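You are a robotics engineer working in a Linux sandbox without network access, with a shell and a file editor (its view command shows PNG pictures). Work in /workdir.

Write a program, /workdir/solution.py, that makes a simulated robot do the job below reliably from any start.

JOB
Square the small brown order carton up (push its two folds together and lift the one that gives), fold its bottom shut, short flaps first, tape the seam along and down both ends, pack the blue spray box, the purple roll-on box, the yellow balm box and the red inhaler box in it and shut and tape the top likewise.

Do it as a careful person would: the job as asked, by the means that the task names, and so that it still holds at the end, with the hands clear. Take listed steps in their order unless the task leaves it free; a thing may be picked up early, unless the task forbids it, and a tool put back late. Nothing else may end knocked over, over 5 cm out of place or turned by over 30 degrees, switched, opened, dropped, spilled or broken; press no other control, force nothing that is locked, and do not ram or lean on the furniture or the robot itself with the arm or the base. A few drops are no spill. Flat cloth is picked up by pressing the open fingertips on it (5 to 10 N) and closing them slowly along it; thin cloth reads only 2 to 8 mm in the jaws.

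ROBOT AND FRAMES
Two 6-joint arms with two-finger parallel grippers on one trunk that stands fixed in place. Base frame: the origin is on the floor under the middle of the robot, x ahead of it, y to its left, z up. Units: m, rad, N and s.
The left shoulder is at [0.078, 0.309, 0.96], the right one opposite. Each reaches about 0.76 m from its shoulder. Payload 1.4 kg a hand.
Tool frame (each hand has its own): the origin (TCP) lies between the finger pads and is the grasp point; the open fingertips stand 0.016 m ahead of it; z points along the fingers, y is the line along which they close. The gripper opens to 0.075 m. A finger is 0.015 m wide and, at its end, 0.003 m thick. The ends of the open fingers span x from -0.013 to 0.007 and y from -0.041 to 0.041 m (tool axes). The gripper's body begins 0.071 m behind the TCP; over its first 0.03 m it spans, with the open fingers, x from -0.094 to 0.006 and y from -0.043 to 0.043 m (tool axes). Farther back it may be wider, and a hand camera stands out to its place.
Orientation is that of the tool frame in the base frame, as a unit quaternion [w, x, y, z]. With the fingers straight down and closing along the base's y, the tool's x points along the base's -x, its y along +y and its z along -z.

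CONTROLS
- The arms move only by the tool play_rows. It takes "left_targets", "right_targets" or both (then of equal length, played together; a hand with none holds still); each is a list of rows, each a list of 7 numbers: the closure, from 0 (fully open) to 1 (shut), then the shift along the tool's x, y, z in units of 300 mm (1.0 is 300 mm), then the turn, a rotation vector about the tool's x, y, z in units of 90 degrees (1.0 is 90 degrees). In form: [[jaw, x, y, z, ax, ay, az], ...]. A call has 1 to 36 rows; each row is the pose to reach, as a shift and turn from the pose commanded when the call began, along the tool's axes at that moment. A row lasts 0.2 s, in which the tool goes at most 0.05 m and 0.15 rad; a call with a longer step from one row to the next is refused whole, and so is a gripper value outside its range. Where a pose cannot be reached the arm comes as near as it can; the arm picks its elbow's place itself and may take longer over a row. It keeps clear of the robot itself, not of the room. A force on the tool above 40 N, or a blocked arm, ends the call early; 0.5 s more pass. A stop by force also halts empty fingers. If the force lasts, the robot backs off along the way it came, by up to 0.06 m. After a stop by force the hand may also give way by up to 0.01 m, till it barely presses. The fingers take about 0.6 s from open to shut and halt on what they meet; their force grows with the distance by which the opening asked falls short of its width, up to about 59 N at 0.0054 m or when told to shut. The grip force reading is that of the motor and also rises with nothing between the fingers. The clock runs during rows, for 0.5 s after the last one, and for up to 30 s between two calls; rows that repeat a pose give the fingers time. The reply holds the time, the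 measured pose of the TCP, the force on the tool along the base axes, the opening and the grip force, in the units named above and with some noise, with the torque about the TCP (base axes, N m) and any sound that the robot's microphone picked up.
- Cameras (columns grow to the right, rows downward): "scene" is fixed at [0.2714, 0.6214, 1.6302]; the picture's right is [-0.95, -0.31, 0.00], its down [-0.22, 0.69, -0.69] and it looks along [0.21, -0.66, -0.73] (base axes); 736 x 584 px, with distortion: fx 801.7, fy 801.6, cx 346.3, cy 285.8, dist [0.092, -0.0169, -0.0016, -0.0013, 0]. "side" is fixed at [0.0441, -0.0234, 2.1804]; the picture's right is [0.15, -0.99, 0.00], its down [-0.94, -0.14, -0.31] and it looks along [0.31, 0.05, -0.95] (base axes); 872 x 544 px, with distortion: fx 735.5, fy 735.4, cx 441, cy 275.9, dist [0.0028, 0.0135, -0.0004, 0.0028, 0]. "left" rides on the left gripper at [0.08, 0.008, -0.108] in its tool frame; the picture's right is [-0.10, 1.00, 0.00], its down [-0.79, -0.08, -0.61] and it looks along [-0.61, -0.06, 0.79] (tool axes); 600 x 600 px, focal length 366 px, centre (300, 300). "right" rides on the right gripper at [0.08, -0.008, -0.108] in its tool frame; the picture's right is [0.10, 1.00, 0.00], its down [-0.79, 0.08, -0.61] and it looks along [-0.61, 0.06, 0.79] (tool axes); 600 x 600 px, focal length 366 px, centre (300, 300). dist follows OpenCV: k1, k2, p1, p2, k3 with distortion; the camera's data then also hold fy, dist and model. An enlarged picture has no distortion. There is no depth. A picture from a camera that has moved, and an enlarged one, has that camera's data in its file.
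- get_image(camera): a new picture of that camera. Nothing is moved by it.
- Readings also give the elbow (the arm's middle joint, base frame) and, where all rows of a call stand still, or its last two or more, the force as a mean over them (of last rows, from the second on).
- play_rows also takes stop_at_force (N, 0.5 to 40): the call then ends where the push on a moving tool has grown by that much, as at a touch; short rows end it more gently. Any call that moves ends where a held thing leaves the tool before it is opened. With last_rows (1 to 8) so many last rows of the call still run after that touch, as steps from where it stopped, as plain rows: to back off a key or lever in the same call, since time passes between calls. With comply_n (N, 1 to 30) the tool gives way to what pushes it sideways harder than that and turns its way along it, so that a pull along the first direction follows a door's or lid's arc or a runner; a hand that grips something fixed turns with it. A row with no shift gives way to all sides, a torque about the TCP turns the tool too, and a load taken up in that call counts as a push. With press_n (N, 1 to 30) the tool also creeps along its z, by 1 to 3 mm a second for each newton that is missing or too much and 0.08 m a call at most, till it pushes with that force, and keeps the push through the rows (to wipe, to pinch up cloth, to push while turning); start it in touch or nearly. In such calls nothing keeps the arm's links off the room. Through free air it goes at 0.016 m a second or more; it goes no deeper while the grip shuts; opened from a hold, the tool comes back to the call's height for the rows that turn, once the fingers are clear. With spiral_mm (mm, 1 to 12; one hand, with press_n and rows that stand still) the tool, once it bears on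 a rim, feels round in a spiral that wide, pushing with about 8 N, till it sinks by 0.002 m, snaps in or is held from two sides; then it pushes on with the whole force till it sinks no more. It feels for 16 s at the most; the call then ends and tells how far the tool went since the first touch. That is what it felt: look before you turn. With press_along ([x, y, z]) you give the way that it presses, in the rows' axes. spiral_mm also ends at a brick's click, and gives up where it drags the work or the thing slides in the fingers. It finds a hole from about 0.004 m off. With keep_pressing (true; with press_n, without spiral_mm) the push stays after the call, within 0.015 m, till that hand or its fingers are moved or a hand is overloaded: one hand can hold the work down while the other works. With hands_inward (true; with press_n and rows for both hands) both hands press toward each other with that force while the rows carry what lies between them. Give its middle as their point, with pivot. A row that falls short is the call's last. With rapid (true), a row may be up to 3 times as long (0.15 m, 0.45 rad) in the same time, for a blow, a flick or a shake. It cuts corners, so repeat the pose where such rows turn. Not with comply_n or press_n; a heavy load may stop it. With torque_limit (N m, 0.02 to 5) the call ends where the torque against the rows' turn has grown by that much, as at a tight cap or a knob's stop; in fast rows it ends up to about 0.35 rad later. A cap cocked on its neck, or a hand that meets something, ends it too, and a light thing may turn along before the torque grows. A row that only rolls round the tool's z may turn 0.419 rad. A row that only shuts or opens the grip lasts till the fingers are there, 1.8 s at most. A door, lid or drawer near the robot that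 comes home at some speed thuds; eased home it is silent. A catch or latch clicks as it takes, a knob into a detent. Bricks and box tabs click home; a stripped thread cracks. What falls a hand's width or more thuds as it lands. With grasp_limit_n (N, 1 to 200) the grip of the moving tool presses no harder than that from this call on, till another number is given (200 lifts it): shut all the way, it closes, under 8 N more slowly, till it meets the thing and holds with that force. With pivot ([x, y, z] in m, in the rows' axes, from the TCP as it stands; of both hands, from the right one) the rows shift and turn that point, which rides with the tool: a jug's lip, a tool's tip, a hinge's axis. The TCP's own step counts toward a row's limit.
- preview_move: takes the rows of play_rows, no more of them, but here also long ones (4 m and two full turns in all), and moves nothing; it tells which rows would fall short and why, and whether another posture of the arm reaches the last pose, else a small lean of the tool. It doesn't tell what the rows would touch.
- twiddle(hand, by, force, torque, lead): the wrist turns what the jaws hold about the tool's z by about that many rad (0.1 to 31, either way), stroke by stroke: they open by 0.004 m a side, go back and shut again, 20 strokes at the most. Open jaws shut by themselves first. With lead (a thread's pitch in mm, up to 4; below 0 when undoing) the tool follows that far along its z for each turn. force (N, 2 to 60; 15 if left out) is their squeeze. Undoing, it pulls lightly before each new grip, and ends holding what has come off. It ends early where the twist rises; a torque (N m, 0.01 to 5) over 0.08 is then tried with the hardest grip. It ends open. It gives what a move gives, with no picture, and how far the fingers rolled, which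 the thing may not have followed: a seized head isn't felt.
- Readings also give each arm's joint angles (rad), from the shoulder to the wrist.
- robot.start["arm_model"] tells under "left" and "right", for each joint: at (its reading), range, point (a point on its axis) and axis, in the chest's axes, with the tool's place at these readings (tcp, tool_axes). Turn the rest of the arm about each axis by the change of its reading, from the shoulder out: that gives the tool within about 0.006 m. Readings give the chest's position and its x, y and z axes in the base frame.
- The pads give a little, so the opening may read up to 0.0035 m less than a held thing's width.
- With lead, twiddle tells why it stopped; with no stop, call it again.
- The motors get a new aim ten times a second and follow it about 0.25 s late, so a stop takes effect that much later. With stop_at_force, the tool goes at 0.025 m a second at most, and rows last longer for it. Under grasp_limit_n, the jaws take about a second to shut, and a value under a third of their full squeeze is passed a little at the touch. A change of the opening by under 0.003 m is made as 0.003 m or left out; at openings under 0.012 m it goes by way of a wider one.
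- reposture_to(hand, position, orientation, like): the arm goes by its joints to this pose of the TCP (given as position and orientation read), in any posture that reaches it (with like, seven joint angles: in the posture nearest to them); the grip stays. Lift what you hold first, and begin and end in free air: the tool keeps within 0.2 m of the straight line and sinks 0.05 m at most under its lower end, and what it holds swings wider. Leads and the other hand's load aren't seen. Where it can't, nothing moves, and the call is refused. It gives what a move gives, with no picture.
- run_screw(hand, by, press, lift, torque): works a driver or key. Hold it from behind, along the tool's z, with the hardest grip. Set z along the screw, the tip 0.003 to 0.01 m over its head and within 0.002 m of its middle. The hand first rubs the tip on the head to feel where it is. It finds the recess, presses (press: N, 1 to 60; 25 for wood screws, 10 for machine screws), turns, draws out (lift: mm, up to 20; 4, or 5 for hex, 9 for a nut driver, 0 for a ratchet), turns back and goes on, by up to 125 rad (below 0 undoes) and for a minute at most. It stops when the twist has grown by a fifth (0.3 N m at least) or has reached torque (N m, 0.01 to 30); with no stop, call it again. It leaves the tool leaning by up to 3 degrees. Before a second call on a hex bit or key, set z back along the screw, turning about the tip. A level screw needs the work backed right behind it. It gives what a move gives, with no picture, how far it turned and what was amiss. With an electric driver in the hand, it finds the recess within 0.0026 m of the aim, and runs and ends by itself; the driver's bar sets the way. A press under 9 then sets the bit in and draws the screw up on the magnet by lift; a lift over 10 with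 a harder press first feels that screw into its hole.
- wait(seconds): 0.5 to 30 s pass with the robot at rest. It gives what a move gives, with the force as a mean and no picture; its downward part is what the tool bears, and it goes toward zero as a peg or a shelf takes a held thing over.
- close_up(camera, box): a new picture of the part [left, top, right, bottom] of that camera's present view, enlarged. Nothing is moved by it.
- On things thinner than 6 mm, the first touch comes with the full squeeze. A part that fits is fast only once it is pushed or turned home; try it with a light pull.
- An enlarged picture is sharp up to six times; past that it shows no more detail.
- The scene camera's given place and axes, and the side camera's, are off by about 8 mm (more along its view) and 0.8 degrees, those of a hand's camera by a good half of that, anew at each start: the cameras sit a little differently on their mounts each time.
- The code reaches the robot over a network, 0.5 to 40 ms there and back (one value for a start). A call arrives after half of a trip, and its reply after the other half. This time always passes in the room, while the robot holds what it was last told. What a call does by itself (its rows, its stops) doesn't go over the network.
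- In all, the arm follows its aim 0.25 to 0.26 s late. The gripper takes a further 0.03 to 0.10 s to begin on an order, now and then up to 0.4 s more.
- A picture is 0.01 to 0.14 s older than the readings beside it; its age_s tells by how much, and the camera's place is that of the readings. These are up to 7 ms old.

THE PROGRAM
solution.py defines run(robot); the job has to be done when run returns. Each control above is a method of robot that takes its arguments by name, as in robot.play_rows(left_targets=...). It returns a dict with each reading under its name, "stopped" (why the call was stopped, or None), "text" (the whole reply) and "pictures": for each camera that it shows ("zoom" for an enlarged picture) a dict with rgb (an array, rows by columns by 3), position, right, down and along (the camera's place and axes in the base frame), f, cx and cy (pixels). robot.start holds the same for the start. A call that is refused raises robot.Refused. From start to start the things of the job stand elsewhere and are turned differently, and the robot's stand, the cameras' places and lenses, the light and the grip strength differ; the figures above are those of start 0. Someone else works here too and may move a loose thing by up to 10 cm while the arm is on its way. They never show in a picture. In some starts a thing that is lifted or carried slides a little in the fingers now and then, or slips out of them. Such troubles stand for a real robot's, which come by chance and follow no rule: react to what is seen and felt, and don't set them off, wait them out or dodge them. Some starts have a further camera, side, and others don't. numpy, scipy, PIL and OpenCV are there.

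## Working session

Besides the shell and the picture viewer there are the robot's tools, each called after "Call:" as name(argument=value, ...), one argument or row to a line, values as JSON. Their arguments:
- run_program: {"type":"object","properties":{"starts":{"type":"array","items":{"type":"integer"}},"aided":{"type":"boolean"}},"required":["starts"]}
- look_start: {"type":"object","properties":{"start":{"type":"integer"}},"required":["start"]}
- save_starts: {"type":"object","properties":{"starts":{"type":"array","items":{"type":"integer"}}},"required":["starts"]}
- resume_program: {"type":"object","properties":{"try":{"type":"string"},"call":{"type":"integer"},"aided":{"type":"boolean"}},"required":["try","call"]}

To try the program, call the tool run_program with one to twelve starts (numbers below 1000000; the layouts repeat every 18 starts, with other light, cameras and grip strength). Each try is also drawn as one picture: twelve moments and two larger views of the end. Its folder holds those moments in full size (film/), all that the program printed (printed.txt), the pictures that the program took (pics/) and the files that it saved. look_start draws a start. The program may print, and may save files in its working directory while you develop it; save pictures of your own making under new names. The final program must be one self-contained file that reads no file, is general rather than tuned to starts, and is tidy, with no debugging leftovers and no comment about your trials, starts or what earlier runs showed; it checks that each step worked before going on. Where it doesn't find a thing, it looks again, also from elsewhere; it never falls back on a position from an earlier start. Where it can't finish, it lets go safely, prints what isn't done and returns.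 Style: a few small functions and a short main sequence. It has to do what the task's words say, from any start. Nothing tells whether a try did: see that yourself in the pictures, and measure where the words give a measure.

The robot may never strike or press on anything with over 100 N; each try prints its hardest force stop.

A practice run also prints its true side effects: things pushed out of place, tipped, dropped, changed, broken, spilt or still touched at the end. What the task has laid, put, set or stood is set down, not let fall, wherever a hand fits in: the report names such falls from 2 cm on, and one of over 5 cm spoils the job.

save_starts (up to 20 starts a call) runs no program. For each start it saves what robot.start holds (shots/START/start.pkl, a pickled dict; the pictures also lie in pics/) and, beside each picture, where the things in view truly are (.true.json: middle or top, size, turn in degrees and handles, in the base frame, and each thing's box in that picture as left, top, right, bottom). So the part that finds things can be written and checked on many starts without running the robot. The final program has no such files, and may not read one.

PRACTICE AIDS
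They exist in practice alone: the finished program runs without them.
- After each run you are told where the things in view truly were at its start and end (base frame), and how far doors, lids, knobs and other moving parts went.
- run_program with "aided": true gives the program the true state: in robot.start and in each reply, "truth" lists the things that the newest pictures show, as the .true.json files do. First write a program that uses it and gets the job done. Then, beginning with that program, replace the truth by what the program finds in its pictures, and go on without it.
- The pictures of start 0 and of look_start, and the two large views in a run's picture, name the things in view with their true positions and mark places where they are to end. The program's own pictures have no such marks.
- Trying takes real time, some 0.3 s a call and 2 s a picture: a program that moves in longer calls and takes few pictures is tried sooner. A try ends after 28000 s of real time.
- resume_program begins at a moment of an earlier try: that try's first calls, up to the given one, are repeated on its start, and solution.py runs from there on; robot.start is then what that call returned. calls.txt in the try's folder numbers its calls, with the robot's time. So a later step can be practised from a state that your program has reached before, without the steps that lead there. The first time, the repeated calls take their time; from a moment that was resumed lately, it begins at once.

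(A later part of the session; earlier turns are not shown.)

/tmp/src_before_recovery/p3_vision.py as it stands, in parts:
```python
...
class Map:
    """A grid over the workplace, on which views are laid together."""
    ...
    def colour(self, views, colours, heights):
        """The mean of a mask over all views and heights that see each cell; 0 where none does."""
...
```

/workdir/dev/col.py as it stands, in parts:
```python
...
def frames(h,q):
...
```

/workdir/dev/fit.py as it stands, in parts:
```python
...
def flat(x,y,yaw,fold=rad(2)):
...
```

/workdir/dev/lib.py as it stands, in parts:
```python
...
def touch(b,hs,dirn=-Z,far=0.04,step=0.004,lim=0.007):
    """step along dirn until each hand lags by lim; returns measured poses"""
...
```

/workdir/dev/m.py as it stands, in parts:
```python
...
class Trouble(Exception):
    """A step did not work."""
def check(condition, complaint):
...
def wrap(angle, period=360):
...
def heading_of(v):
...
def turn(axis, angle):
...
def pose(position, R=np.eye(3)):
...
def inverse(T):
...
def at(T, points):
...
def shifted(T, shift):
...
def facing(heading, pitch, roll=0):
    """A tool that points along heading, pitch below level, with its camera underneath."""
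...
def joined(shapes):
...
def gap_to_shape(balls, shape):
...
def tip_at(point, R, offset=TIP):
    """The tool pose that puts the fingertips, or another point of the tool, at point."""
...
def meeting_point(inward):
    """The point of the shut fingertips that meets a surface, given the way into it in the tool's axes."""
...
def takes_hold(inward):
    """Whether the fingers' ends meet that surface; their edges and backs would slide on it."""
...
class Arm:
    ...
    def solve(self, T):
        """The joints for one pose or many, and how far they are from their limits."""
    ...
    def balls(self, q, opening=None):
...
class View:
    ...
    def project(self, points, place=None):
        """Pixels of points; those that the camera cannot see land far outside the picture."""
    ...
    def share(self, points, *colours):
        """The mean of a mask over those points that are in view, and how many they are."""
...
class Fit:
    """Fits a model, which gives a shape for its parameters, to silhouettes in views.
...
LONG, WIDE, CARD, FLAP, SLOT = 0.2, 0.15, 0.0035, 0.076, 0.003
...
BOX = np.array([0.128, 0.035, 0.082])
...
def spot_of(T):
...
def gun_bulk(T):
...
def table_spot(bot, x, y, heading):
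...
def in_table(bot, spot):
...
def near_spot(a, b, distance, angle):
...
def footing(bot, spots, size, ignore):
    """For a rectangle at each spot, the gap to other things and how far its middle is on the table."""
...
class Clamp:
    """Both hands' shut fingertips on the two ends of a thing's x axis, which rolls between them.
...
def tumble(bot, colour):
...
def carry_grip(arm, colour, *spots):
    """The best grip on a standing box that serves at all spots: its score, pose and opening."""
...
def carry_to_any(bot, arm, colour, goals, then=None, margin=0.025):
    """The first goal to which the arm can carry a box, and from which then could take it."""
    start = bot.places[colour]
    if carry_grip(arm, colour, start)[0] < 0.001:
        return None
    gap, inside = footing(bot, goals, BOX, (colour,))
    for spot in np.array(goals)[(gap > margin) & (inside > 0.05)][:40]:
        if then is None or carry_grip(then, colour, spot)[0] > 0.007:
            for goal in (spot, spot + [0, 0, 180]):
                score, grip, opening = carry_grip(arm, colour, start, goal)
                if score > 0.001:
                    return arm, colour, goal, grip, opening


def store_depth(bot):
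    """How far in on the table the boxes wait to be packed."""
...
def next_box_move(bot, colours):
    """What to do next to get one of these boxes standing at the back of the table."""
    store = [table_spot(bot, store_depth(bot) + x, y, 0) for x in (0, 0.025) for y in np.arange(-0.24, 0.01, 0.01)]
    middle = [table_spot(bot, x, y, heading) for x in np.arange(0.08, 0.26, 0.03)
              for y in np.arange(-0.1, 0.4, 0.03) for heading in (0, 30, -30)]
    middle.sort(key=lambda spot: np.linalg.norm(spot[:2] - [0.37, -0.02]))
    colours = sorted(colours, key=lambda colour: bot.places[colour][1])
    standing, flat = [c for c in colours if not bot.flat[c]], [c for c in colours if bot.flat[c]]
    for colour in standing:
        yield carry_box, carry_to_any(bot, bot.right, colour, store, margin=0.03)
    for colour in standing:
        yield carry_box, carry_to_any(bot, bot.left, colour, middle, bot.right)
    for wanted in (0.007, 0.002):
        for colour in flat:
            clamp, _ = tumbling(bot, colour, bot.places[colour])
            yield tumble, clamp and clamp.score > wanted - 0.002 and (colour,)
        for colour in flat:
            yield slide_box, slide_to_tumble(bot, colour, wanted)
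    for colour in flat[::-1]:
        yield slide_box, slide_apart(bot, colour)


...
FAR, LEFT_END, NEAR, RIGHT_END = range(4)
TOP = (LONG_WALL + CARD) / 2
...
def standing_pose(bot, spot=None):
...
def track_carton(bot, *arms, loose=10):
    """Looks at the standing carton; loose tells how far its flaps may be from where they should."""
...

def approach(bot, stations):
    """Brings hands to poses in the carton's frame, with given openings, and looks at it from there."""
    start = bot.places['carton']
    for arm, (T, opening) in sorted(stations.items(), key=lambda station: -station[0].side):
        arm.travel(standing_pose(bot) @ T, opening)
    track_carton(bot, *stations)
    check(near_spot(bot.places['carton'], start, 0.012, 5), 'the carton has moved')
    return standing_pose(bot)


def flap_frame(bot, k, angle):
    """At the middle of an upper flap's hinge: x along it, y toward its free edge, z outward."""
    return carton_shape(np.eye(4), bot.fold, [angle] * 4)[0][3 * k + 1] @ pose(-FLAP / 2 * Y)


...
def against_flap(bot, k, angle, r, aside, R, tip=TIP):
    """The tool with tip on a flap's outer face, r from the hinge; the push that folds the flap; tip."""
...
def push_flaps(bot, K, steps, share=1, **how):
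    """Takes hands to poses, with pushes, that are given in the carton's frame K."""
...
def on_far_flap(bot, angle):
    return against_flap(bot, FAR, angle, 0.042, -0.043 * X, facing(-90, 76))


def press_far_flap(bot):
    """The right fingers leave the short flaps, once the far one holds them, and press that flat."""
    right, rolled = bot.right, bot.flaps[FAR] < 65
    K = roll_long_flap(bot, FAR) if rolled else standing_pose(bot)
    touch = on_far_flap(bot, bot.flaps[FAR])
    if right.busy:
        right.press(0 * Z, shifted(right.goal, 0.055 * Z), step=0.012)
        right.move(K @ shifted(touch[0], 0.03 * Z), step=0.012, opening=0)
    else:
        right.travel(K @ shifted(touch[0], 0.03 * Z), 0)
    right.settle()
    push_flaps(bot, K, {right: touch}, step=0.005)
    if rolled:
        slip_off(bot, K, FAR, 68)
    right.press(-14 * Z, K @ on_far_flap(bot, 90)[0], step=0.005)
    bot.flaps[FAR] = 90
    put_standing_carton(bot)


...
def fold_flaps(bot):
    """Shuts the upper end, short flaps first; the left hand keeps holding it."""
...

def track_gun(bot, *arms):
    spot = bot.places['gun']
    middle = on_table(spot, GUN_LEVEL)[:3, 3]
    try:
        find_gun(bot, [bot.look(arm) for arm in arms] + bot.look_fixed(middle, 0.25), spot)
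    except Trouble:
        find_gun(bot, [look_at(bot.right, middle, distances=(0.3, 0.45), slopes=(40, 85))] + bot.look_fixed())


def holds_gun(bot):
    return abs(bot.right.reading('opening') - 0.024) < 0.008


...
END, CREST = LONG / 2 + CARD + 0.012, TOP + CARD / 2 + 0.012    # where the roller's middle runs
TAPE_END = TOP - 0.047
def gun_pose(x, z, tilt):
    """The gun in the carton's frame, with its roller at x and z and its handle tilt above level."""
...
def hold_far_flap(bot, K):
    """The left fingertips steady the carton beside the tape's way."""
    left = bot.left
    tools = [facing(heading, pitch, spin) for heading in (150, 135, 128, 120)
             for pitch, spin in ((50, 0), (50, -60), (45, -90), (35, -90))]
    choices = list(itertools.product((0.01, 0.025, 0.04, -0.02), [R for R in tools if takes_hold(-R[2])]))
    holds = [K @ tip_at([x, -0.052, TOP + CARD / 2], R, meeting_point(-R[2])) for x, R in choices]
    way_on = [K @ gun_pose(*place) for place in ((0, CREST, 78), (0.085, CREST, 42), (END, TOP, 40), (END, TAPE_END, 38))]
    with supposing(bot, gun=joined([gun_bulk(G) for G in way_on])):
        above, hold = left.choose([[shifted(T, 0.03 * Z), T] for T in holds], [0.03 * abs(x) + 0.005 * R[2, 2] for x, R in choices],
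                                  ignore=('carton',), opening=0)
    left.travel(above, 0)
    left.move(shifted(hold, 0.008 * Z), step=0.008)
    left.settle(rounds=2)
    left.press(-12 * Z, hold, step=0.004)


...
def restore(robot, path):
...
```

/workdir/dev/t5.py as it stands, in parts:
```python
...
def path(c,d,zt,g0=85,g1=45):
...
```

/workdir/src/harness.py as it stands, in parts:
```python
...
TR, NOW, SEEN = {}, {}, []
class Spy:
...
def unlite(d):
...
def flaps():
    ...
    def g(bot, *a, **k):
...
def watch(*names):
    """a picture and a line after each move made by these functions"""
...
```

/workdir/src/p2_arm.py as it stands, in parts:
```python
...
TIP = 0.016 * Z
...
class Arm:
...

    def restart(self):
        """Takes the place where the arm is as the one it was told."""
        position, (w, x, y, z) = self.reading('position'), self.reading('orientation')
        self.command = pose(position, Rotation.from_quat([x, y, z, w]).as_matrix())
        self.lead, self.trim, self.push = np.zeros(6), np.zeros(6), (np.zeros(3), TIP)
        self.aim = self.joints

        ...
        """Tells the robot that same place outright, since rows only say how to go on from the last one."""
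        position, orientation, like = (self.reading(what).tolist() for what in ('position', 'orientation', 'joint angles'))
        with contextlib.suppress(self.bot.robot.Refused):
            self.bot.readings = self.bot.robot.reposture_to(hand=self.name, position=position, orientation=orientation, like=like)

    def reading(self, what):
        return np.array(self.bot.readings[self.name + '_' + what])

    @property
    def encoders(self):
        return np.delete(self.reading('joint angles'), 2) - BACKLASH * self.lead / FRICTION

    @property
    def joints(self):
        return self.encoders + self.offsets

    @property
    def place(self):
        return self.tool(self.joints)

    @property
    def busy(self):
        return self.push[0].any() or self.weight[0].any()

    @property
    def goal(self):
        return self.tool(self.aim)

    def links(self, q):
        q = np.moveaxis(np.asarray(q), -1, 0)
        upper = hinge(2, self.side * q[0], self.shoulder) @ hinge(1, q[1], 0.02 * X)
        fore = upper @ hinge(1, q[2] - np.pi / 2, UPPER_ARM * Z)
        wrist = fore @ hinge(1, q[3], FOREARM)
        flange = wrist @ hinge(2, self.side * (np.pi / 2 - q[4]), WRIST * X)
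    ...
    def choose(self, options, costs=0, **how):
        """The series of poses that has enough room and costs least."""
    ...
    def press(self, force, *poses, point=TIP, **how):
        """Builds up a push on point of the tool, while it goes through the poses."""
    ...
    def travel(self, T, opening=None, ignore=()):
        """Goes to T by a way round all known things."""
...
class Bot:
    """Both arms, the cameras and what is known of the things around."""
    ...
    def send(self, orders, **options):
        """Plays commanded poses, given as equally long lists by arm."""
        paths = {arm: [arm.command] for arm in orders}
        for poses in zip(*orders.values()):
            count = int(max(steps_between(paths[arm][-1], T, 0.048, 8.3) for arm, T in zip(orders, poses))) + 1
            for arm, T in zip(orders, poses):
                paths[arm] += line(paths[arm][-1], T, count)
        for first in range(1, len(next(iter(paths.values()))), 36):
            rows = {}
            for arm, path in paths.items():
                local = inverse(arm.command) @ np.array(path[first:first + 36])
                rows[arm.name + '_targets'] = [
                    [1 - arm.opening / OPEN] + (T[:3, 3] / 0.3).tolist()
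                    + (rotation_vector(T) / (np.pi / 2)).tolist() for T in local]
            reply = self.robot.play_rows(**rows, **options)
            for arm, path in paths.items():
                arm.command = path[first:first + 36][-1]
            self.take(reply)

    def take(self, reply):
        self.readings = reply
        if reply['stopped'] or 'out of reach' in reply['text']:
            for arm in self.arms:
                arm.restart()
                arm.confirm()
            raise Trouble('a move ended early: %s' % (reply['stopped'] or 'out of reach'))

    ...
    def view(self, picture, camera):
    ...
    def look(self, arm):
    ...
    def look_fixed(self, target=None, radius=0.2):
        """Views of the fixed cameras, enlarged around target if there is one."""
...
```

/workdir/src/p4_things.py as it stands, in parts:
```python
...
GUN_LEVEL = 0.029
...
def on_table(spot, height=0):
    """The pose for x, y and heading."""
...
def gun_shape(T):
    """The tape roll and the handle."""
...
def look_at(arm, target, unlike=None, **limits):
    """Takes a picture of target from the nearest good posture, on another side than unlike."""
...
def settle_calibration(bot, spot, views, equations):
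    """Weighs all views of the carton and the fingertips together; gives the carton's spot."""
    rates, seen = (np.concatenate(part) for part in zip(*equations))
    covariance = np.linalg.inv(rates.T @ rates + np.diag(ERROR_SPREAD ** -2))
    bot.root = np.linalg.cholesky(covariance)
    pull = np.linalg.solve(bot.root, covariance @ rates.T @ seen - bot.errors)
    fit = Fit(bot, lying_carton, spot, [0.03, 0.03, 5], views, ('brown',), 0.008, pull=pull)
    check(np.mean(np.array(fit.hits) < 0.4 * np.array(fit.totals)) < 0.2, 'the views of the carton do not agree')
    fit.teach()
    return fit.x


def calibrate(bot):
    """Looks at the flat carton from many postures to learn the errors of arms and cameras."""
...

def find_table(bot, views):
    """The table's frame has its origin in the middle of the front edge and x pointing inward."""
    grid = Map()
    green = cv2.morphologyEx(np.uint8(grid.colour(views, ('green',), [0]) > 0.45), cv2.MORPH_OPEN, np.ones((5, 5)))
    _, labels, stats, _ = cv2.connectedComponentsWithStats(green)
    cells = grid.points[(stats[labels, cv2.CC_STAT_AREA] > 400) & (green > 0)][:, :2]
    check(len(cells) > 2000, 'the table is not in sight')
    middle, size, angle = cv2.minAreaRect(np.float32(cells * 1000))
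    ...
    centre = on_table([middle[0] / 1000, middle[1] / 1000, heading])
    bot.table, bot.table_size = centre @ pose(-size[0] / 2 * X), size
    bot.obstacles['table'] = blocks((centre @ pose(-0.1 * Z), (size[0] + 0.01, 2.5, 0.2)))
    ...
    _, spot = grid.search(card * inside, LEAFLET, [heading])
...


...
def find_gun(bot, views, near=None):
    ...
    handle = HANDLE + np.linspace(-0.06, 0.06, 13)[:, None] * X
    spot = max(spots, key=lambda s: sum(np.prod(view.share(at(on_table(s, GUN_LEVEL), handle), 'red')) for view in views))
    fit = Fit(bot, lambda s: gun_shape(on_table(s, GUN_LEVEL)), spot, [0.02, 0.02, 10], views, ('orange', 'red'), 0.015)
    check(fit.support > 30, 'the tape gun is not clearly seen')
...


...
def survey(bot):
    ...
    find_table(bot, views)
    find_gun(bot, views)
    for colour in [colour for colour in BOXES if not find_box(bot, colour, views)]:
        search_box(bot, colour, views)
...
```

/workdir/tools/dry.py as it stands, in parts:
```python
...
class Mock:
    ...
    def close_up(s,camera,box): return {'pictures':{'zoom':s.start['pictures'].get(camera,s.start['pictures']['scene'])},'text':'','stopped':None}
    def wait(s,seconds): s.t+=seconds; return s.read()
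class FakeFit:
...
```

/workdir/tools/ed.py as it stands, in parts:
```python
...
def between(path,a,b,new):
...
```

```bash
cd /workdir; cat > /tmp/a.py <<'E'
import sys; sys.path.insert(0,'dev'); from m import *
import m
bot=restore(None,'runs/097_start0/st_c529.pkl'); left=bot.left; K=standing_pose(bot)
print('leaflet',bot.places['leaflet'],'table',spot_of(bot.table))
tools=[(h,p,s) for h in (165,150,135,128,120,105) for p,s in ((60,0),(50,0),(50,-60),(45,-90),(35,-90),(25,-90),(25,-120),(35,-130),(35,90),(25,90))]
way_on = [K @ gun_pose(*place) for place in ((0, CREST, 78), (0.085, CREST, 42), (END, TOP, 40), (END, TAPE_END, 38))]
gun=joined([gun_bulk(G) for G in way_on]); res=[]
for t in tools:
  R=facing(*t)
  if not takes_hold(-R[2]): continue
  for x in (0.01,0.04,-0.02):
    T=K@tip_at([x,-0.052,TOP+CARD/2],R,meeting_point(-R[2])); q,room=left.solve([shifted(T,0.03*Z),T]); B=left.balls(q,0)
    res.append((min(room.min()/10,gap_to_shape(B,gun).min(),gap_to_shape(B,bot.obstacles['leaflet']).min()),t,x,room.min().round(2),(gap_to_shape(B,gun).min()*1000).round(),(gap_to_shape(B,bot.obstacles['leaflet']).min()*1000).round()))
for r in sorted(res,key=lambda r:-r[0])[:10]: print(r[1:])
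print('--- 8')
import glob; print(sorted(glob.glob('runs/097_start8/st_c*'),key=lambda s:int(s.split('_c')[1][:-4]))[:8])
bot=restore(None,'runs/097_start8/st_c1524.pkl'); print({k:(in_table(bot,v).round(3).tolist(),bot.flat.get(k)) for k,v in bot.places.items()}, store_depth(bot))
store = [table_spot(bot, store_depth(bot) + x, y, 0) for x in (0, 0.025) for y in np.arange(-0.24, 0.01, 0.01)]
gap,inside=footing(bot,store,BOX,('yellow',)); print((gap*1000).round()); print('start',carry_grip(bot.right,'yellow',bot.places['yellow'])[0])
print([round(carry_grip(bot.right,'yellow',s)[0]*1000) for s in store[:25:3]],[round(max(carry_grip(bot.right,'yellow',bot.places['yellow'],s+[0,0,f])[0] for f in (0,180))*1000) for s in store[:25:3]])
print('--- 13')
bot=restore(None,'runs/097_start13/st_c429.pkl'); A,B=bot.left.balls(bot.left.joints),bot.right.balls(bot.right.joints); K=standing_pose(bot)
D=np.linalg.norm(A[:,None,:3]-B[:,:3],axis=2)-A[:,None,3]-B[:,3]
for i,j in zip(*np.unravel_index(np.argsort(D.ravel())[:4],D.shape)): print(i,j,D[i,j].round(3),at(inverse(K),A[i,:3]),at(inverse(K),B[j,:3]))
E
python3 /tmp/a.py; head -30 runs/097_start8/printed.txt | cut -c1-150
```

```text
leaflet [0.789 0.065 0.141] table [ 0.369 -0.209  0.415]
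((135, 35, -90), 0.04, np.float64(-0.12), np.float64(14.0), np.float64(204.0))
((150, 35, -90), 0.04, np.float64(0.4), np.float64(-17.0), np.float64(223.0))
((150, 35, -90), 0.01, np.float64(0.14), np.float64(-17.0), np.float64(207.0))
((150, 35, -90), -0.02, np.float64(-0.12), np.float64(-20.0), np.float64(191.0))
((150, 50, 0), 0.04, np.float64(-0.14), np.float64(-20.0), np.float64(270.0))
((165, 50, 0), 0.04, np.float64(0.03), np.float64(-24.0), np.float64(270.0))
((150, 45, -90), 0.04, np.float64(0.08), np.float64(-25.0), np.float64(228.0))
((150, 50, -60), 0.04, np.float64(-0.25), np.float64(-6.0), np.float64(244.0))
((135, 35, 90), -0.02, np.float64(-0.25), np.float64(-9.0), np.float64(183.0))
((165, 50, 0), 0.01, np.float64(-0.23), np.float64(-27.0), np.float64(258.0))
--- 8
['runs/097_start8/st_c108.pkl', 'runs/097_start8/st_c133.pkl', 'runs/097_start8/st_c152.pkl', 'runs/097_start8/st_c169.pkl', 'runs/097_start8/st_c187.pkl', 'runs/097_start8/st_c206.pkl', 'runs/097_start8/st_c225.pkl', 'runs/097_start8/st_c250.pkl']
{'carton': ([0.107, -0.021, -91.846], None), 'leaflet': ([0.421, -0.461, -15.36], None), 'gun': ([0.04, -0.288, -11.598], None), 'blue': ([0.27, 0.54, 41.784], True), 'purple': ([0.168, 0.44, -37.516], True), 'yellow': ([0.111, 0.318, 179.931], False), 'red': ([0.321, 0.298, 76.546], True)} 0.415
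[ -5.  -5.  -3.   6.  16.  26.  36.  46.  56.  66.  76.  86.  96. 106. 116. 117. 116. 116. 116. 115. 115. 115. 115. 114. 114.  -5.  -5.  -1.   8.  18.  27.  36.  46.  56.  66.  76.  86.  96. 106.
 116. 126. 136. 141. 141. 140. 140. 140. 140. 139. 139.]
start 0.008
[5, 8, 8, 8, 8, 8, 8, 8, 8] [5, 8, 8, 8, 8, 8, 8, 8, 8]
--- 13
13 5 0.051 [0.149 0.08  0.31 ] [0.04  0.138 0.341]
13 6 0.053 [0.149 0.08  0.31 ] [0.026 0.108 0.336]
13 4 0.057 [0.149 0.08  0.31 ] [0.053 0.168 0.346]
13 7 0.063 [0.149 0.08  0.31 ] [0.012 0.078 0.331]
  carton err [-9.255 -0.264  0.1  ]
  fixed ['scene', 'side'] offs [-0.   1.3  0.5  5.1 -0.2  2.6] [0.6 0.4 0.1 1.8 1.4 0.8]
== 1 get its bearings: call 42 t=86 real 74 cpu 6
  table [  0.157  -0.264 -23.136] [0.452 1.021]
  blue[-7 3 -0]   purple[-8 2 0]   yellow[-9 1 0]   red[-8 1 0]   leaflet[-314 -620 7]   gun[-8 -1 0] 
== 2 find the things: call 67 t=155 real 80 cpu 22
  carton err [-8.943 -0.347  0.075]
  fixed ['scene', 'side'] offs [-0.   0.9  0.5  5.1 -0.5  2.7] [0.6 0.5 0.2 1.7 1.4 0.9]
== 3 slide the carton aside: call 87 t=179 real 15 cpu 1
  108 slide_box left yellow [  0.378  -0.035 -85.378] flat 16s
  133 tumble yellow [  0.386  -0.034 -90.445] flat 18s
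  152 slide_box left yellow [  0.385  -0.035 -90.548] flat 12s
  169 slide_box left yellow [  0.385  -0.035 -90.467] flat 10s
  187 slide_box left yellow [  0.384  -0.034 -90.41 ] flat 10s
  206 slide_box left yellow [  0.379  -0.031 -90.139] flat 10s
  225 slide_box left yellow [  0.379  -0.031 -90.084] flat 11s
  250 tumble yellow [  0.376  -0.036 -90.951] flat 19s
  273 tumble yellow [ 0.388 -0.032 73.418] flat 17s
  294 slide_box left yellow [ 0.383 -0.036 86.991] flat 13s
  313 slide_box left yellow [ 0.381 -0.034 88.07 ] flat 9s
  330 slide_box left yellow [ 0.379 -0.033 88.9  ] flat 10s
  355 tumble yellow [  0.381  -0.033 -90.357] flat 17s
  372 slide_box left yellow [  0.38   -0.033 -90.384] flat 13s
  397 tumble yellow [  0.373  -0.037 -91.099] flat 17s
  422 tumble yellow [ 0.426 -0.037 88.988]  16s
  444 carry_box left yellow [  0.382  -0.013 156.51 ]  16s
  467 carry_box left yellow [  0.381  -0.013 156.823]  13s
  492 carry_box left yellow [  0.382  -0.013 156.931]  16s
  517 carry_box left yellow [  0.382  -0.014 157.252]  15s
  542 carry_box left yellow [  0.379  -0.011 156.983]  13s
```

```bash
cd /workdir; sed -n '/^class Map/,/^def locate/p' src/p3_vision.py; cat > /tmp/a.py <<'E'
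import sys; sys.path.insert(0,'dev'); from m import *
ims=[]
for n in (8,0,5):
    views=[unlite(d) for d in pickle.load(open(f'runs/097_start{n}/views_survey.pkl','rb'))]
    bot=restore(None,f'runs/097_start{n}/st_2.pkl'); print([v.camera for v in views],bot.table_size)
    grid=Map(); g=grid.colour(views,('green',),[0]); w=grid.colour(views,('white',),[0])
    ims.append(np.uint8(np.dstack([w,g,w])*255))
    if n==8: cv2.imwrite('/tmp/s8.png',views[0].rgb[...,::-1])
cv2.imwrite('/tmp/g.png',np.hstack(ims))
E
python3 /tmp/a.py; python3 tools/sheet.py v/a.png 2 700 /tmp/g.png /tmp/s8.png; grep -h "tumble" runs/097_start*/printed.txt | awk '{print $2,$3,($0~/flat/?"FLAT":"ok")}' | tr '\n' ';'; grep -h "^  table" runs/097_start*/printed.txt
```

```text
class Map:
    """A grid over the workplace, on which views are laid together."""

    CELL = 0.005

    def __init__(self, middle=(0.42, -0.1), radius=(0.52, 0.85)):
        x, y = (np.arange(m - r, m + r, self.CELL) for m, r in zip(middle, radius))
        self.points = np.stack(np.meshgrid(x, y, [0.0], indexing='ij'), -1)[:, :, 0]

    def colour(self, views, colours, heights):
        """The mean of a mask over all views and heights that see each cell; 0 where none does."""
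        total = seen = 0
        for view, height in itertools.product(views, heights):
            points = self.points + (TABLE + height) * Z
            shown = view.shows(points[::2, ::2]).repeat(2, 0).repeat(2, 1)[:len(points), :points.shape[1]]
            total = total + shown * view.sample(view.mask(*colours), view.project(points))
            seen = seen + shown
        return total / (seen + 0.3)

    def cover(self, values, size, heading):
        """The mean of values over a rectangle, for each place of its middle."""
        count = int(np.hypot(*size[:2]) / 2 / self.CELL) + 1
        cells = (np.indices((2 * count + 1,) * 2).transpose(1, 2, 0) - count) * self.CELL
        beyond = np.abs(cells @ turn(Z, heading)[:2, :2]) - np.array(size[:2]) / 2
        kernel = ramp(beyond.max(-1), self.CELL / 2, -self.CELL / 2)
        return cv2.filter2D(values.astype(np.float32), -1, kernel / kernel.sum(), borderType=cv2.BORDER_CONSTANT)

    def search(self, values, size, headings=range(-90, 90, 6)):
        """The rectangle that covers the highest values: their mean and its x, y and heading."""
        scores = np.array([self.cover(values, size, heading) for heading in headings])
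        k, i, j = np.unravel_index(scores.argmax(), scores.shape)
        return scores[k, i, j], np.r_[self.points[i, j, :2], headings[k]]


def locate(views, colours, size, grid=None, headings=range(-90, 90, 6)):
['left', 'left', 'right', 'right', 'right', 'right', 'scene', 'side'] [0.452 1.021]
['scene', 'side', 'left', 'left', 'left', 'left', 'right', 'right'] [0.522 0.984]
['scene', 'side', 'left', 'left', 'left', 'left', 'right', 'right'] [0.52 0.98]
tumble red ok;tumble red ok;tumble purple ok;tumble blue ok;tumble yellow ok;tumble purple FLAT;tumble purple FLAT;tumble purple ok;tumble blue ok;tumble yellow ok;tumble red ok;tumble blue FLAT;tumble blue ok;tumble yellow FLAT;tumble yellow FLAT;tumble yellow FLAT;tumble yellow FLAT;tumble yellow FLAT;tumble yellow ok;  table [ 0.369 -0.209  0.415] [0.522 0.984]
  table [ 0.332 -0.31   0.   ] [0.52  0.985]
  table [ 0.273 -0.205  0.   ] [0.52  0.985]
  table [ 0.222 -0.16   0.   ] [0.52  0.975]
  table [ 0.217 -0.158  0.   ] [0.52 0.98]
  table [  0.157  -0.264 -23.136] [0.452 1.021][ WARN:0@0.948] global loadsave.cpp:1063 imwrite_ Unsupported depth image for selected encoder is fallbacked to CV_8U.
```

View /workdir/v/a.png

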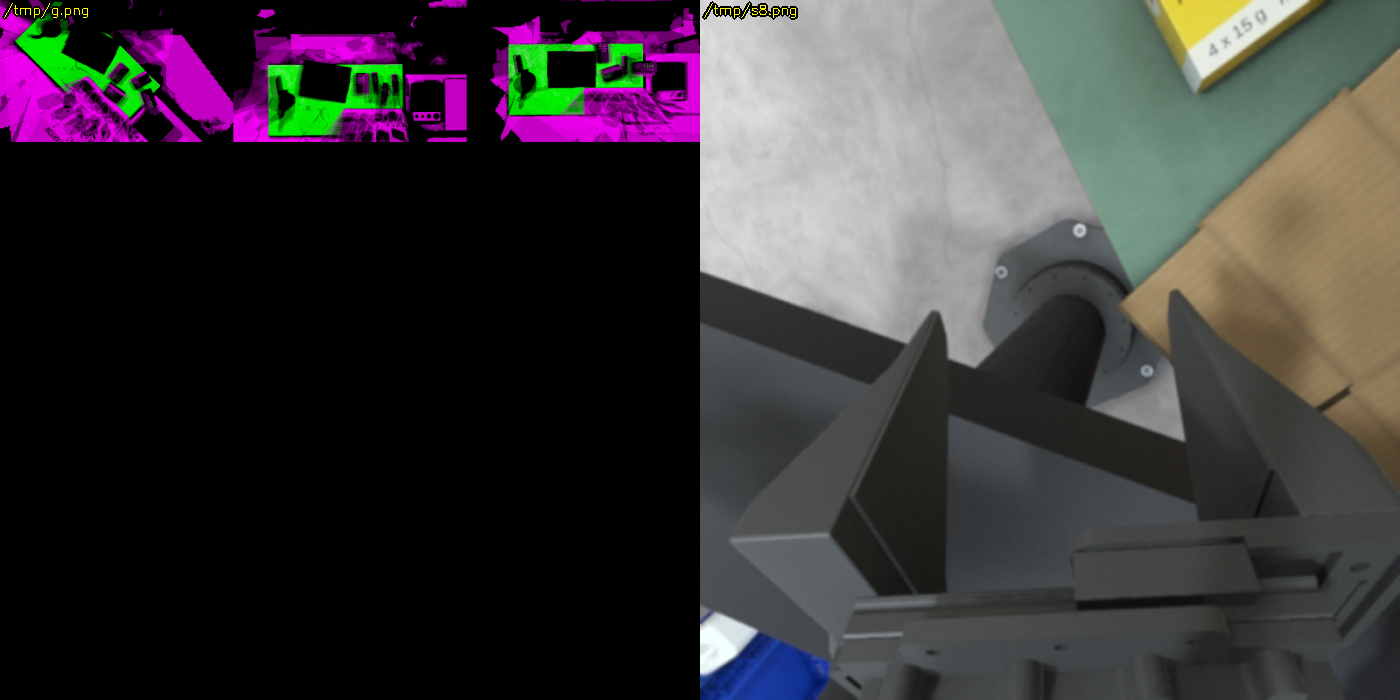

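```bash
cd /workdir; cat > /tmp/e.py <<'E'
import sys; sys.path.insert(0,'tools'); from ed import *
sub(p3,"radius=(0.52, 0.85)","radius=(0.56, 0.85)")
between(p4,"def find_table","    bot.table, bot.table_size =",'''def rectangle_round(cells):
    """The rectangle round points along whose sides most of them lie: its spot and size, short side first."""
    def flush(heading):
        local = cells @ turn(Z, heading)[:2, :2]
        return (np.minimum(local - local.min(0), local.max(0) - local) < 0.012).sum() * (np.diff(np.ptp(local, axis=0))[0] > 0)

    heading = max(np.arange(-90, 90, 0.5), key=flush)
    R = turn(Z, heading)[:2, :2]
    return np.r_[R @ ((cells @ R).min(0) + (cells @ R).max(0)) / 2, heading], np.ptp(cells @ R, axis=0)


def find_table(bot, views):
    """The table's frame has its origin in the middle of the front edge and x pointing inward."""
    grid = Map()
    green = cv2.morphologyEx(np.uint8(grid.colour(views, ('green',), [0]) > 0.45), cv2.MORPH_OPEN, np.ones((5, 5)))
    _, labels, stats, _ = cv2.connectedComponentsWithStats(green)
    cells = grid.points[(stats[labels, cv2.CC_STAT_AREA] > 200) & (green > 0)][:, :2]
    check(len(cells) > 2000, 'the table is not in sight')
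    middle, size = rectangle_round(cells)
    centre, heading, size = on_table(middle), middle[2], size + grid.CELL
''')
between(p2,"    def take(self, reply):","    def wait(",'''    def take(self, reply, rows=1):
        """Notes a reply. A single row that fell short does no harm; any other early end is trouble."""
        self.readings = reply
        short = [arm for arm in self.arms if arm.name + ' hand out of reach' in reply['text']]
        if reply['stopped'] or (short and rows > 1):
            for arm in self.arms:
                arm.restart()
                arm.confirm()
            raise Trouble('a move ended early: %s' % (reply['stopped'] or 'out of reach'))
        for arm in short:
            arm.confirm()

''')
sub(p2,"            self.take(reply)\n","            self.take(reply, len(path) - 1)\n")
between(p2,"    def restart(self):","    def reading(",'''    @property
    def stated(self):
        w, x, y, z = self.reading('orientation')
        return pose(self.reading('position'), Rotation.from_quat([x, y, z, w]).as_matrix())

    def restart(self):
        """Takes the place where the arm is as the one it was told."""
        self.lead, self.trim, self.push = np.zeros(6), np.zeros(6), (np.zeros(3), TIP)
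        self.command, self.aim = self.stated, self.joints

    def confirm(self):
        """Tells the robot outright to be where it is, since rows only say how to go on from the last one."""
        position, orientation, like = (self.reading(what).tolist() for what in ('position', 'orientation', 'joint angles'))
        self.command = self.stated
        with contextlib.suppress(self.bot.robot.Refused):
            self.bot.readings = self.bot.robot.reposture_to(hand=self.name, position=position, orientation=orientation, like=like)

''')
between(p7,"def approach(","def flap_frame",'''def approach(bot, stations):
    """Brings hands to poses in the carton's frame, with given openings, and looks at it from there."""
    for _ in range(3):
        start = bot.places['carton']
        for arm, (T, opening) in sorted(stations.items(), key=lambda station: -station[0].side):
            arm.travel(standing_pose(bot) @ T, opening)
        track_carton(bot, *stations)
        if near_spot(bot.places['carton'], start, 0.012, 5):
            return standing_pose(bot)
    raise Trouble('the carton keeps moving')


''')
sub(p4,"""    spot = max(spots, key=lambda s: sum(np.prod(view.share(at(on_table(s, GUN_LEVEL), handle), 'red')) for view in views))
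    fit = Fit(bot, lambda s: gun_shape(on_table(s, GUN_LEVEL)), spot,""","""    red = np.array([[np.prod(view.share(at(on_table(spot, GUN_LEVEL), handle), 'red')) for view in views] for spot in spots])
    best = red.sum(1).argmax()
    check(red[best].max() > 6, "the tape gun's handle is not in sight")
    fit = Fit(bot, lambda s: gun_shape(on_table(s, GUN_LEVEL)), spots[best],""")
sub(p4,"    return fit\n\n\ndef box_candidates",'''

def search_gun(bot, views, near=None):
    """Finds the tape gun in the views, or else in new ones."""
    for slopes in ((45, 85), (30, 60)):
        with contextlib.suppress(Trouble):
            return find_gun(bot, views, near)
        target = at(bot.table, [0.2, 0.15 - bot.table_size[1] / 2, 0]) if near is None else on_table(near)[:3, 3]
        views = [look_at(bot.right, target, distances=(0.3, 0.5), slopes=slopes)] + bot.look_fixed()
    find_gun(bot, views)


def box_candidates''')
sub(p4,"    find_gun(bot, views)\n    for colour in [","    search_gun(bot, views)\n    for colour in [")
between(p8,"def track_gun","def holds_gun",'''def track_gun(bot, *arms):
    spot = bot.places['gun']
    search_gun(bot, [bot.look(arm) for arm in arms] + bot.look_fixed(on_table(spot, GUN_LEVEL)[:3, 3], 0.25), spot)


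''')
sub(p8,"for heading in (150, 135, 128, 120)","for heading in (150, 142, 135, 128, 120)")
sub(p8,"itertools.product((0.01, 0.025, 0.04, -0.02), [R for","itertools.product((0.01, 0.025, 0.04, 0.055, -0.02), (-0.052, -0.06), [R for")
sub(p8,"tip_at([x, -0.052, TOP + CARD / 2], R, meeting_point(-R[2])) for x, R in choices]","tip_at([x, y, TOP + CARD / 2], R, meeting_point(-R[2])) for x, y, R in choices]")
sub(p8,"""        above, hold = left.choose([[shifted(T, 0.03 * Z), T] for T in holds], [0.03 * abs(x) + 0.005 * R[2, 2] for x, R in choices],
                                  ignore=('carton',), opening=0)""","""        above, hold = left.choose([[shifted(T, 0.025 * Z), T] for T in holds], costs, ignore=('carton',), opening=0)""")
sub(p8,"    way_on = [K @","    costs = [0.03 * abs(x) + 0.1 * abs(y) + 0.005 * R[2, 2] for x, y, R in choices]\n    way_on = [K @")
# no carrying or sliding on the spot
sub(p5,"    for spot in np.array(goals)[(gap > margin) & (inside > 0.05)][:40]:","    elsewhere = [not near_spot(spot, start, 0.025, 15) for spot in goals]\n    for spot in np.array(goals)[(gap > margin) & (inside > 0.05) & elsewhere][:40]:")
sub(p5,"""    for colour in standing:
        yield carry_box, carry_to_any(bot, bot.left, colour, middle, bot.right)
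""","""    for colour in standing:
        if not flat or carry_grip(bot.right, colour, bot.places[colour])[0] < 0.007:
            yield carry_box, carry_to_any(bot, bot.left, colour, middle, bot.right)
""")
E
python3 /tmp/e.py; python3 tools/build.py; cat > /tmp/a.py <<'E'
import sys; sys.path.insert(0,'dev'); from m import *
import glob
for f in sorted(glob.glob('runs/097*/views_survey.pkl')):
    views=[unlite(d) for d in pickle.load(open(f,'rb'))]
    bot=restore(None,f.replace('views_survey','st_2')); old=spot_of(bot.table); find_table(bot,views); print(f[5:17],old,spot_of(bot.table),bot.table_size,bot.places['leaflet'], end=' ')
    try: find_gun(bot,views); print(bot.places['gun'])
    except Trouble as e: print(e)
E
python3 /tmp/a.py
cat > x/c.py <<'E'
watch('roll_long_flap','press_far_flap','slip_off','press_near_flap')
def extra(bot): fold_flaps(bot)
E
python3 tools/build.py from=097_start16:6 to=6 x=x/c.py
```

```text
097_start0/v [ 0.369 -0.209  0.415] [ 0.368 -0.207  0.   ] [0.525 0.98 ] [0.789 0.066 0.184] [ 0.597 -0.57  10.323]
097_start13/ [ 0.332 -0.31   0.   ] [ 0.328 -0.31   0.   ] [0.525 0.985] [ 0.746 -0.036 -1.531] [ 0.553 -0.672 10.377]
097_start16/ [ 0.273 -0.205  0.   ] [ 0.273 -0.205  0.   ] [0.52  0.985] [ 0.694  0.07  -0.066] [ 0.5   -0.569 10.487]
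097_start3/v [ 0.222 -0.16   0.   ] [ 0.223 -0.16   0.   ] [0.52  0.975] [0.636 0.121 0.317] [ 0.448 -0.522 10.476]
097_start5/v [ 0.217 -0.158  0.   ] [ 0.218 -0.157  0.   ] [0.52 0.98] [0.637 0.117 0.37 ] [ 0.447 -0.52  10.857]
097_start8/v [  0.157  -0.264 -23.136] [  0.182  -0.124 -45.   ] [0.525 0.991] [  0.671  -0.234 -44.939] the tape gun's handle is not in sight
resume 097_start16 call 327/workdir/tools/build.py:8: DeprecationWarning: Pickle, copy, and deepcopy support will be removed from itertools in Python 3.14.
  print('resume',r,'call',pickle.load(open(f'/workdir/runs/{r}/st_{st}.pkl','rb'))['n'])
```

Call:
resume_program(
  try="097_start16",
  call=327,
  aided=true,
)

```text
start 16: the program ran to its end; ended at 595 s after 90 calls; force stops 0; side effects: order carton back bottom is still touched; order carton front bottom is still touched; picture: runs/098_start16/film.png
truly, at the start (base frame, m): small brown order carton middle [0.402, -0.193, 0.742], turned -59.0 degrees; blue spray box middle [0.403, 0.229, 0.757], turned 178.0 degrees; small brown order carton inside top [0.362, -0.217, 0.818], turned -59.0 degrees; purple roll-on box middle [0.448, 0.133, 0.781], turned 2.0 degrees; yellow balm box middle [0.383, 0.072, 0.781], turned 5.0 degrees; red inhaler box middle [0.389, -0.009, 0.781], turned -2.0 degrees; small brown order carton left bottom flap middle [0.314, -0.216, 0.748], turned to 0.0 degrees (shut 90.0, open 0.0); small brown order carton front bottom flap middle [0.324, -0.24, 0.742], turned to 0.0 degrees (shut 90.0, open 0.0); small brown order carton left wall middle [0.389, -0.172, 0.748], turned to 2.0 degrees (shut 90.0, open 0.0); small brown order carton back bottom flap middle [0.4, -0.369, 0.751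], turned to 0.0 degrees (shut 90.0, open 0.0); small brown order carton left top flap middle [0.465, -0.127, 0.748], turned to 0.0 degrees (shut 90.0, open 0.0); small brown order carton back wall middle [0.479, -0.322, 0.751], turned to 178.0 degrees (shut 90.0, open 0.0); small brown order carton front top flap middle [0.481, -0.147, 0.742], turned to 0.0 degrees (shut 90.0, open 0.0); small brown order carton right bottom flap middle [0.416, -0.388, 0.744], turned to -0.0 degrees (shut 90.0, open 0.0); small brown order carton back top flap middle [0.557, -0.276, 0.751], turned to 0.0 degrees (shut 90.0, open 0.0); brown gift tray middle [0.55, 0.45, 0.755], turned -90.0 degrees
truly, at the end (base frame, m): small brown order carton middle [0.342, -0.23, 0.869], turned -48.0 degrees; blue spray box middle [0.639, -0.225, 0.781], turned 0.0 degrees; small brown order carton inside top [0.399, -0.179, 0.916], turned -48.0 degrees; purple roll-on box middle [0.637, -0.297, 0.781], turned 1.0 degrees; yellow balm box middle [0.645, -0.369, 0.781], turned 0.0 degrees; red inhaler box middle [0.639, -0.438, 0.781], turned -1.0 degrees; small brown order carton left bottom flap middle [0.357, -0.133, 0.918], turned to 90.0 degrees (shut 90.0, open 0.0); small brown order carton left wall middle [0.332, -0.104, 0.869], turned to 88.5 degrees (shut 90.0, open 0.0); small brown order carton front bottom flap middle [0.37, -0.204, 0.922], turned to 90.3 degrees (shut 90.0, open 0.0); small brown order carton back bottom flap middle [0.43, -0.155, 0.922], turned to 90.3 degrees (shut 90.0, open 0.0); small brown order carton right bottom flap middle [0.443, -0.226, 0.918], turned to 90.0 degrees (shut 90.0, open 0.0); small brown order carton back wall middle [0.458, -0.13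, 0.869], turned to 91.5 degrees (shut 90.0, open 0.0); small brown order carton right wall middle [0.469, -0.255, 0.869], turned to 88.5 degrees (shut 90.0, open 0.0); small brown order carton left top flap middle [0.332, -0.104, 0.781], turned to 0.0 degrees (shut 90.0, open 0.0); small brown order carton front top flap middle [0.342, -0.23, 0.778], turned to 0.5 degrees (shut 90.0, open 0.0); small brown order carton back top flap middle [0.457, -0.131, 0.778], turned to 2.5 degrees (shut 90.0, open 0.0)
truly, parts that move: small brown order carton left bottom flap turns from 90 (shut) to 0 (open) degrees: 0 at the start, 0 to 108.9 on the way, 90 at the end; small brown order carton front bottom flap turns from 90 (shut) to 0 (open) degrees: 0 at the start, -14.2 to 90.3 on the way, 90.3 at the end; small brown order carton left wall turns from 90 (shut) to 0 (open) degrees: 2 at the start, 2 to 135 on the way, 88.5 at the end; small brown order carton back bottom flap turns from 90 (shut) to 0 (open) degrees: 0 at the start, -2 to 90.3 on the way, 90.3 at the end; small brown order carton left top flap turns from 90 (shut) to 0 (open) degrees: 0 at the start, 0 to 0 on the way, 0 at the end; small brown order carton back wall turns from 90 (shut) to 0 (open) degrees: 178 at the start, 45 to 178 on the way, 91.5 at the end; small brown order carton front top flap turns from 90 (shut) to 0 (open) degrees: 0 at the start, 0 to 4.4 on the way, 0.5 at the end; small brown order carton right bottom flap turns from 90 (shut) to 0 (open) degrees: -0 at the start, -0 to 95.3 on the way, 90 at the end
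 [  0.408  -0.164 128.169] fold 88 [-1. -0. -0. -0.] err [-0.  3.  0.]  90 lw88 rw88 q 0.74 [51, 87, 182, 225]
  354 carton [  0.405  -0.169 129.617] fold 89 [ 2. 95. -6. 97.] err [2. 5. 1.]  89 ftf4 lbf95 lw89 rbf94 rw89 q 0.62 [65, 172, 80]
356 roll_long_fl_2034 l[3 3 -7] r[-2 1 0] c[-3 5 -1] 89 ftf4 lbf94 lw89 rbf94 rw89
361 roll_long_fl_2036 l[6 2 -4] r[-2 1 0] c[-2 5 -1] 89 ftf4 lbf94 lw89 rbf93 rw89
364 roll_long_fl_2039 l[2 4 -2] r[-1 2 0] c[-3 6 0] 90 ftf4 lbf93 lw89 rbf92 rw89
366 roll_long_fl_2040 l[3 4 4] r[-1 4 1] c[-4 7 -1] 89 bbf64 fbf-12 ftf3 lbf93 lw88 rbf93 rw88
368 press_far_fl_2063 l[3 5 5] r[0 5 1] c[-4 7 -1] 88 bbf64 fbf-12 lbf87 lw88 rbf89 rw88
370 press_far_fl_2064 l[2 5 6] r[1 5 3] c[-4 7 -1] 88 bbf64 fbf-12 lbf87 lw88 rbf89 rw88
374 press_far_fl_2068 l[2 5 1] r[3 10 4] c[-4 9 -1] 89 bbf65 fbf-14 lbf87 lw88 rbf89 rw88
376 slip_off_2048 l[2 4 2] r[3 9 4] c[-4 9 -1] 89 bbf65 fbf-14 lbf88 lw88 rbf89 rw88
   NOTE 377 ["left hand out of reach, approached as far as the arm can: row 1 (row 1: the arm can't take that pose from this posture; short by 0.0 m and 0.052 rad)"]
380 slip_off_2050 l[1 2 -2] r[3 10 2] c[-5 14 2] 90 bbf65 lbf87 lw88 rbf89 rw88
382 press_far_fl_2071 r[4 11 -4] c[-5 14 2] 90 bbf90 lbf90 lw88 rbf90 rw88
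  386 carton [  0.398  -0.178 132.146] fold 88 [90. 95. -1. 96.] err [1. 3. 0.]  90 bbf90 ftf3 lbf90 lw88 rbf90 rw88 q 0.78 [111, 152, 76]
388 roll_long_fl_2034 l[2 0 -3] r[4 11 -4] c[-2 3 -0] 90 bbf90 ftf3 lbf90 lw88 rbf90 rw88
393 roll_long_fl_2036 l[3 -2 -2] r[4 11 -4] c[-2 3 -0] 90 bbf90 ftf3 lbf90 lw88 rbf90 rw88
396 roll_long_fl_2039 l[2 -1 -1] r[4 10 -4] c[-3 2 -0] 90 bbf90 lbf90 lw88 rbf90 rw88
398 roll_long_fl_2040 l[2 -3 -1] r[4 8 -4] c[-3 0 -0] 90 bbf90 fbf67 lbf90 lw88 rbf90 rw88
401 slip_off_2048 l[1 -1 1] r[4 9 -3] c[-3 1 -0] 90 bbf90 fbf43 lbf90 lw88 rbf90 rw88
404 slip_off_2050 l[-2 -1 3] r[4 9 -3] c[-3 1 -0] 90 bbf90 fbf38 lbf90 lw88 rbf90 rw88
406 press_near_f_2088 l[3 -3 -2] r[4 9 -4] c[-3 1 -0] 90 bbf90 fbf38 lbf90 lw88 rbf90 rw88
409 press_near_f_2093 l[0 -5 0] r[4 8 -4] c[-3 0 -0] 90 bbf90 fbf53 lbf90 lw88 rbf90 rw88
411 press_near_f_2093 l[-2 -2 2] r[4 8 -4] c[-3 0 -0] 90 bbf90 fbf70 lbf90 lw88 rbf90 rw88
413 press_near_f_2093 l[-1 0 1] r[4 8 -4] c[-3 0 -0] 90 bbf90 fbf90 lbf90 lw88 rbf90 rw88
415 press_near_f_2094 l[0 0 0] r[4 8 -4] c[-3 0 -0] 90 bbf90 fbf90 lbf90 lw88 rbf90 rw88
417 press_near_f_2095 l[0 0 0] r[-1 -2 3] c[-3 0 -0] 90 bbf90 fbf90 lbf90 lw88 rbf90 rw88
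== state c417 call 417 t=595
```

```bash
cd /workdir
cat > /tmp/e.py <<'E'
import sys; sys.path.insert(0,'tools'); from ed import *
sub(p7,"    return against_flap(bot, FAR, angle, 0.042, -0.043 * X, facing(-90, 76))\n","    return against_flap(bot, FAR, angle, 0.042, -0.05 * X, facing(-90, 76))[0]\n")
sub(p7,"K @ shifted(touch[0], 0.03 * Z), step=0.012, opening=0)","shifted(touch, 0.03 * Z), step=0.012, opening=0)")
sub(p7,"right.travel(K @ shifted(touch[0], 0.03 * Z), 0)","right.travel(shifted(touch, 0.03 * Z), 0)")
sub(p7,"    touch = on_far_flap(bot, bot.flaps[FAR])","    touch = K @ on_far_flap(bot, bot.flaps[FAR])")
sub(p7,"    push_flaps(bot, K, {right: touch}, step=0.005)\n","    right.press(-5 * Z, touch, step=0.005)\n")
sub(p7,"K @ on_far_flap(bot, 90)[0]","K @ on_far_flap(bot, 90)")
E
python3 /tmp/e.py
cat > x/t.py <<'E'
_mv=Bot.move; CL=[None]
_play=Clamp.play
def play(self,force,weight):
    CL[0]=self
    for a,p in self.paths.items():
        L=inverse(self.frames)@p; print(short('  %s z%s x%s -> z%s F%s score %.1f'%(a.name[0],L[1,:3,2].round(2),L[1,:3,0].round(2),L[-2,:3,2].round(2),force,self.score*1000)))
    _play(self,force,weight); CL[0]=None
Clamp.play=play
def mv(bot,*a,**k):
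    _mv(bot,*a,**k); c=CL[0]
    if c:
        F=c.frames[0]; whole=bot.fixed['scene']; u=whole.project(F[:3,3]); h=np.array([70,55])
        p=bot.robot.close_up(camera='scene',box=np.r_[u-h,u+h].astype(int).tolist())['pictures']['zoom']; cv2.imwrite(f'my_{bot.robot.n:04d}.jpg',p['rgb'][...,::-1])
        t=next((v for k,v in NOW.items() if k.startswith(COL) and k.endswith('box')),None)
        print(short('%d '%bot.robot.n+' '.join('%s%s e%s'%(x.name[0],(at(inverse(F)@x.place,TIP)*1000).round(0),((at(x.place,TIP)-at(x.goal,TIP))@F[:3,:3]*1000).round(0)) for x in bot.arms)+(' box%s y%.0f t%s'%((at(inverse(F),t['centre'])*1000).round(0),wrap(t['yaw']-heading_of(F[:3,0]),180),t.get('tilt')) if t else '')))
Bot.move=mv
COL='yellow'
def extra(bot):
    bot.errors=bot.errors; tumble(bot,COL)
E
python3 tools/build.py from=097_start8:c108 x=x/t.py 2>/dev/null
```

```text
resume 097_start8 call 108
```

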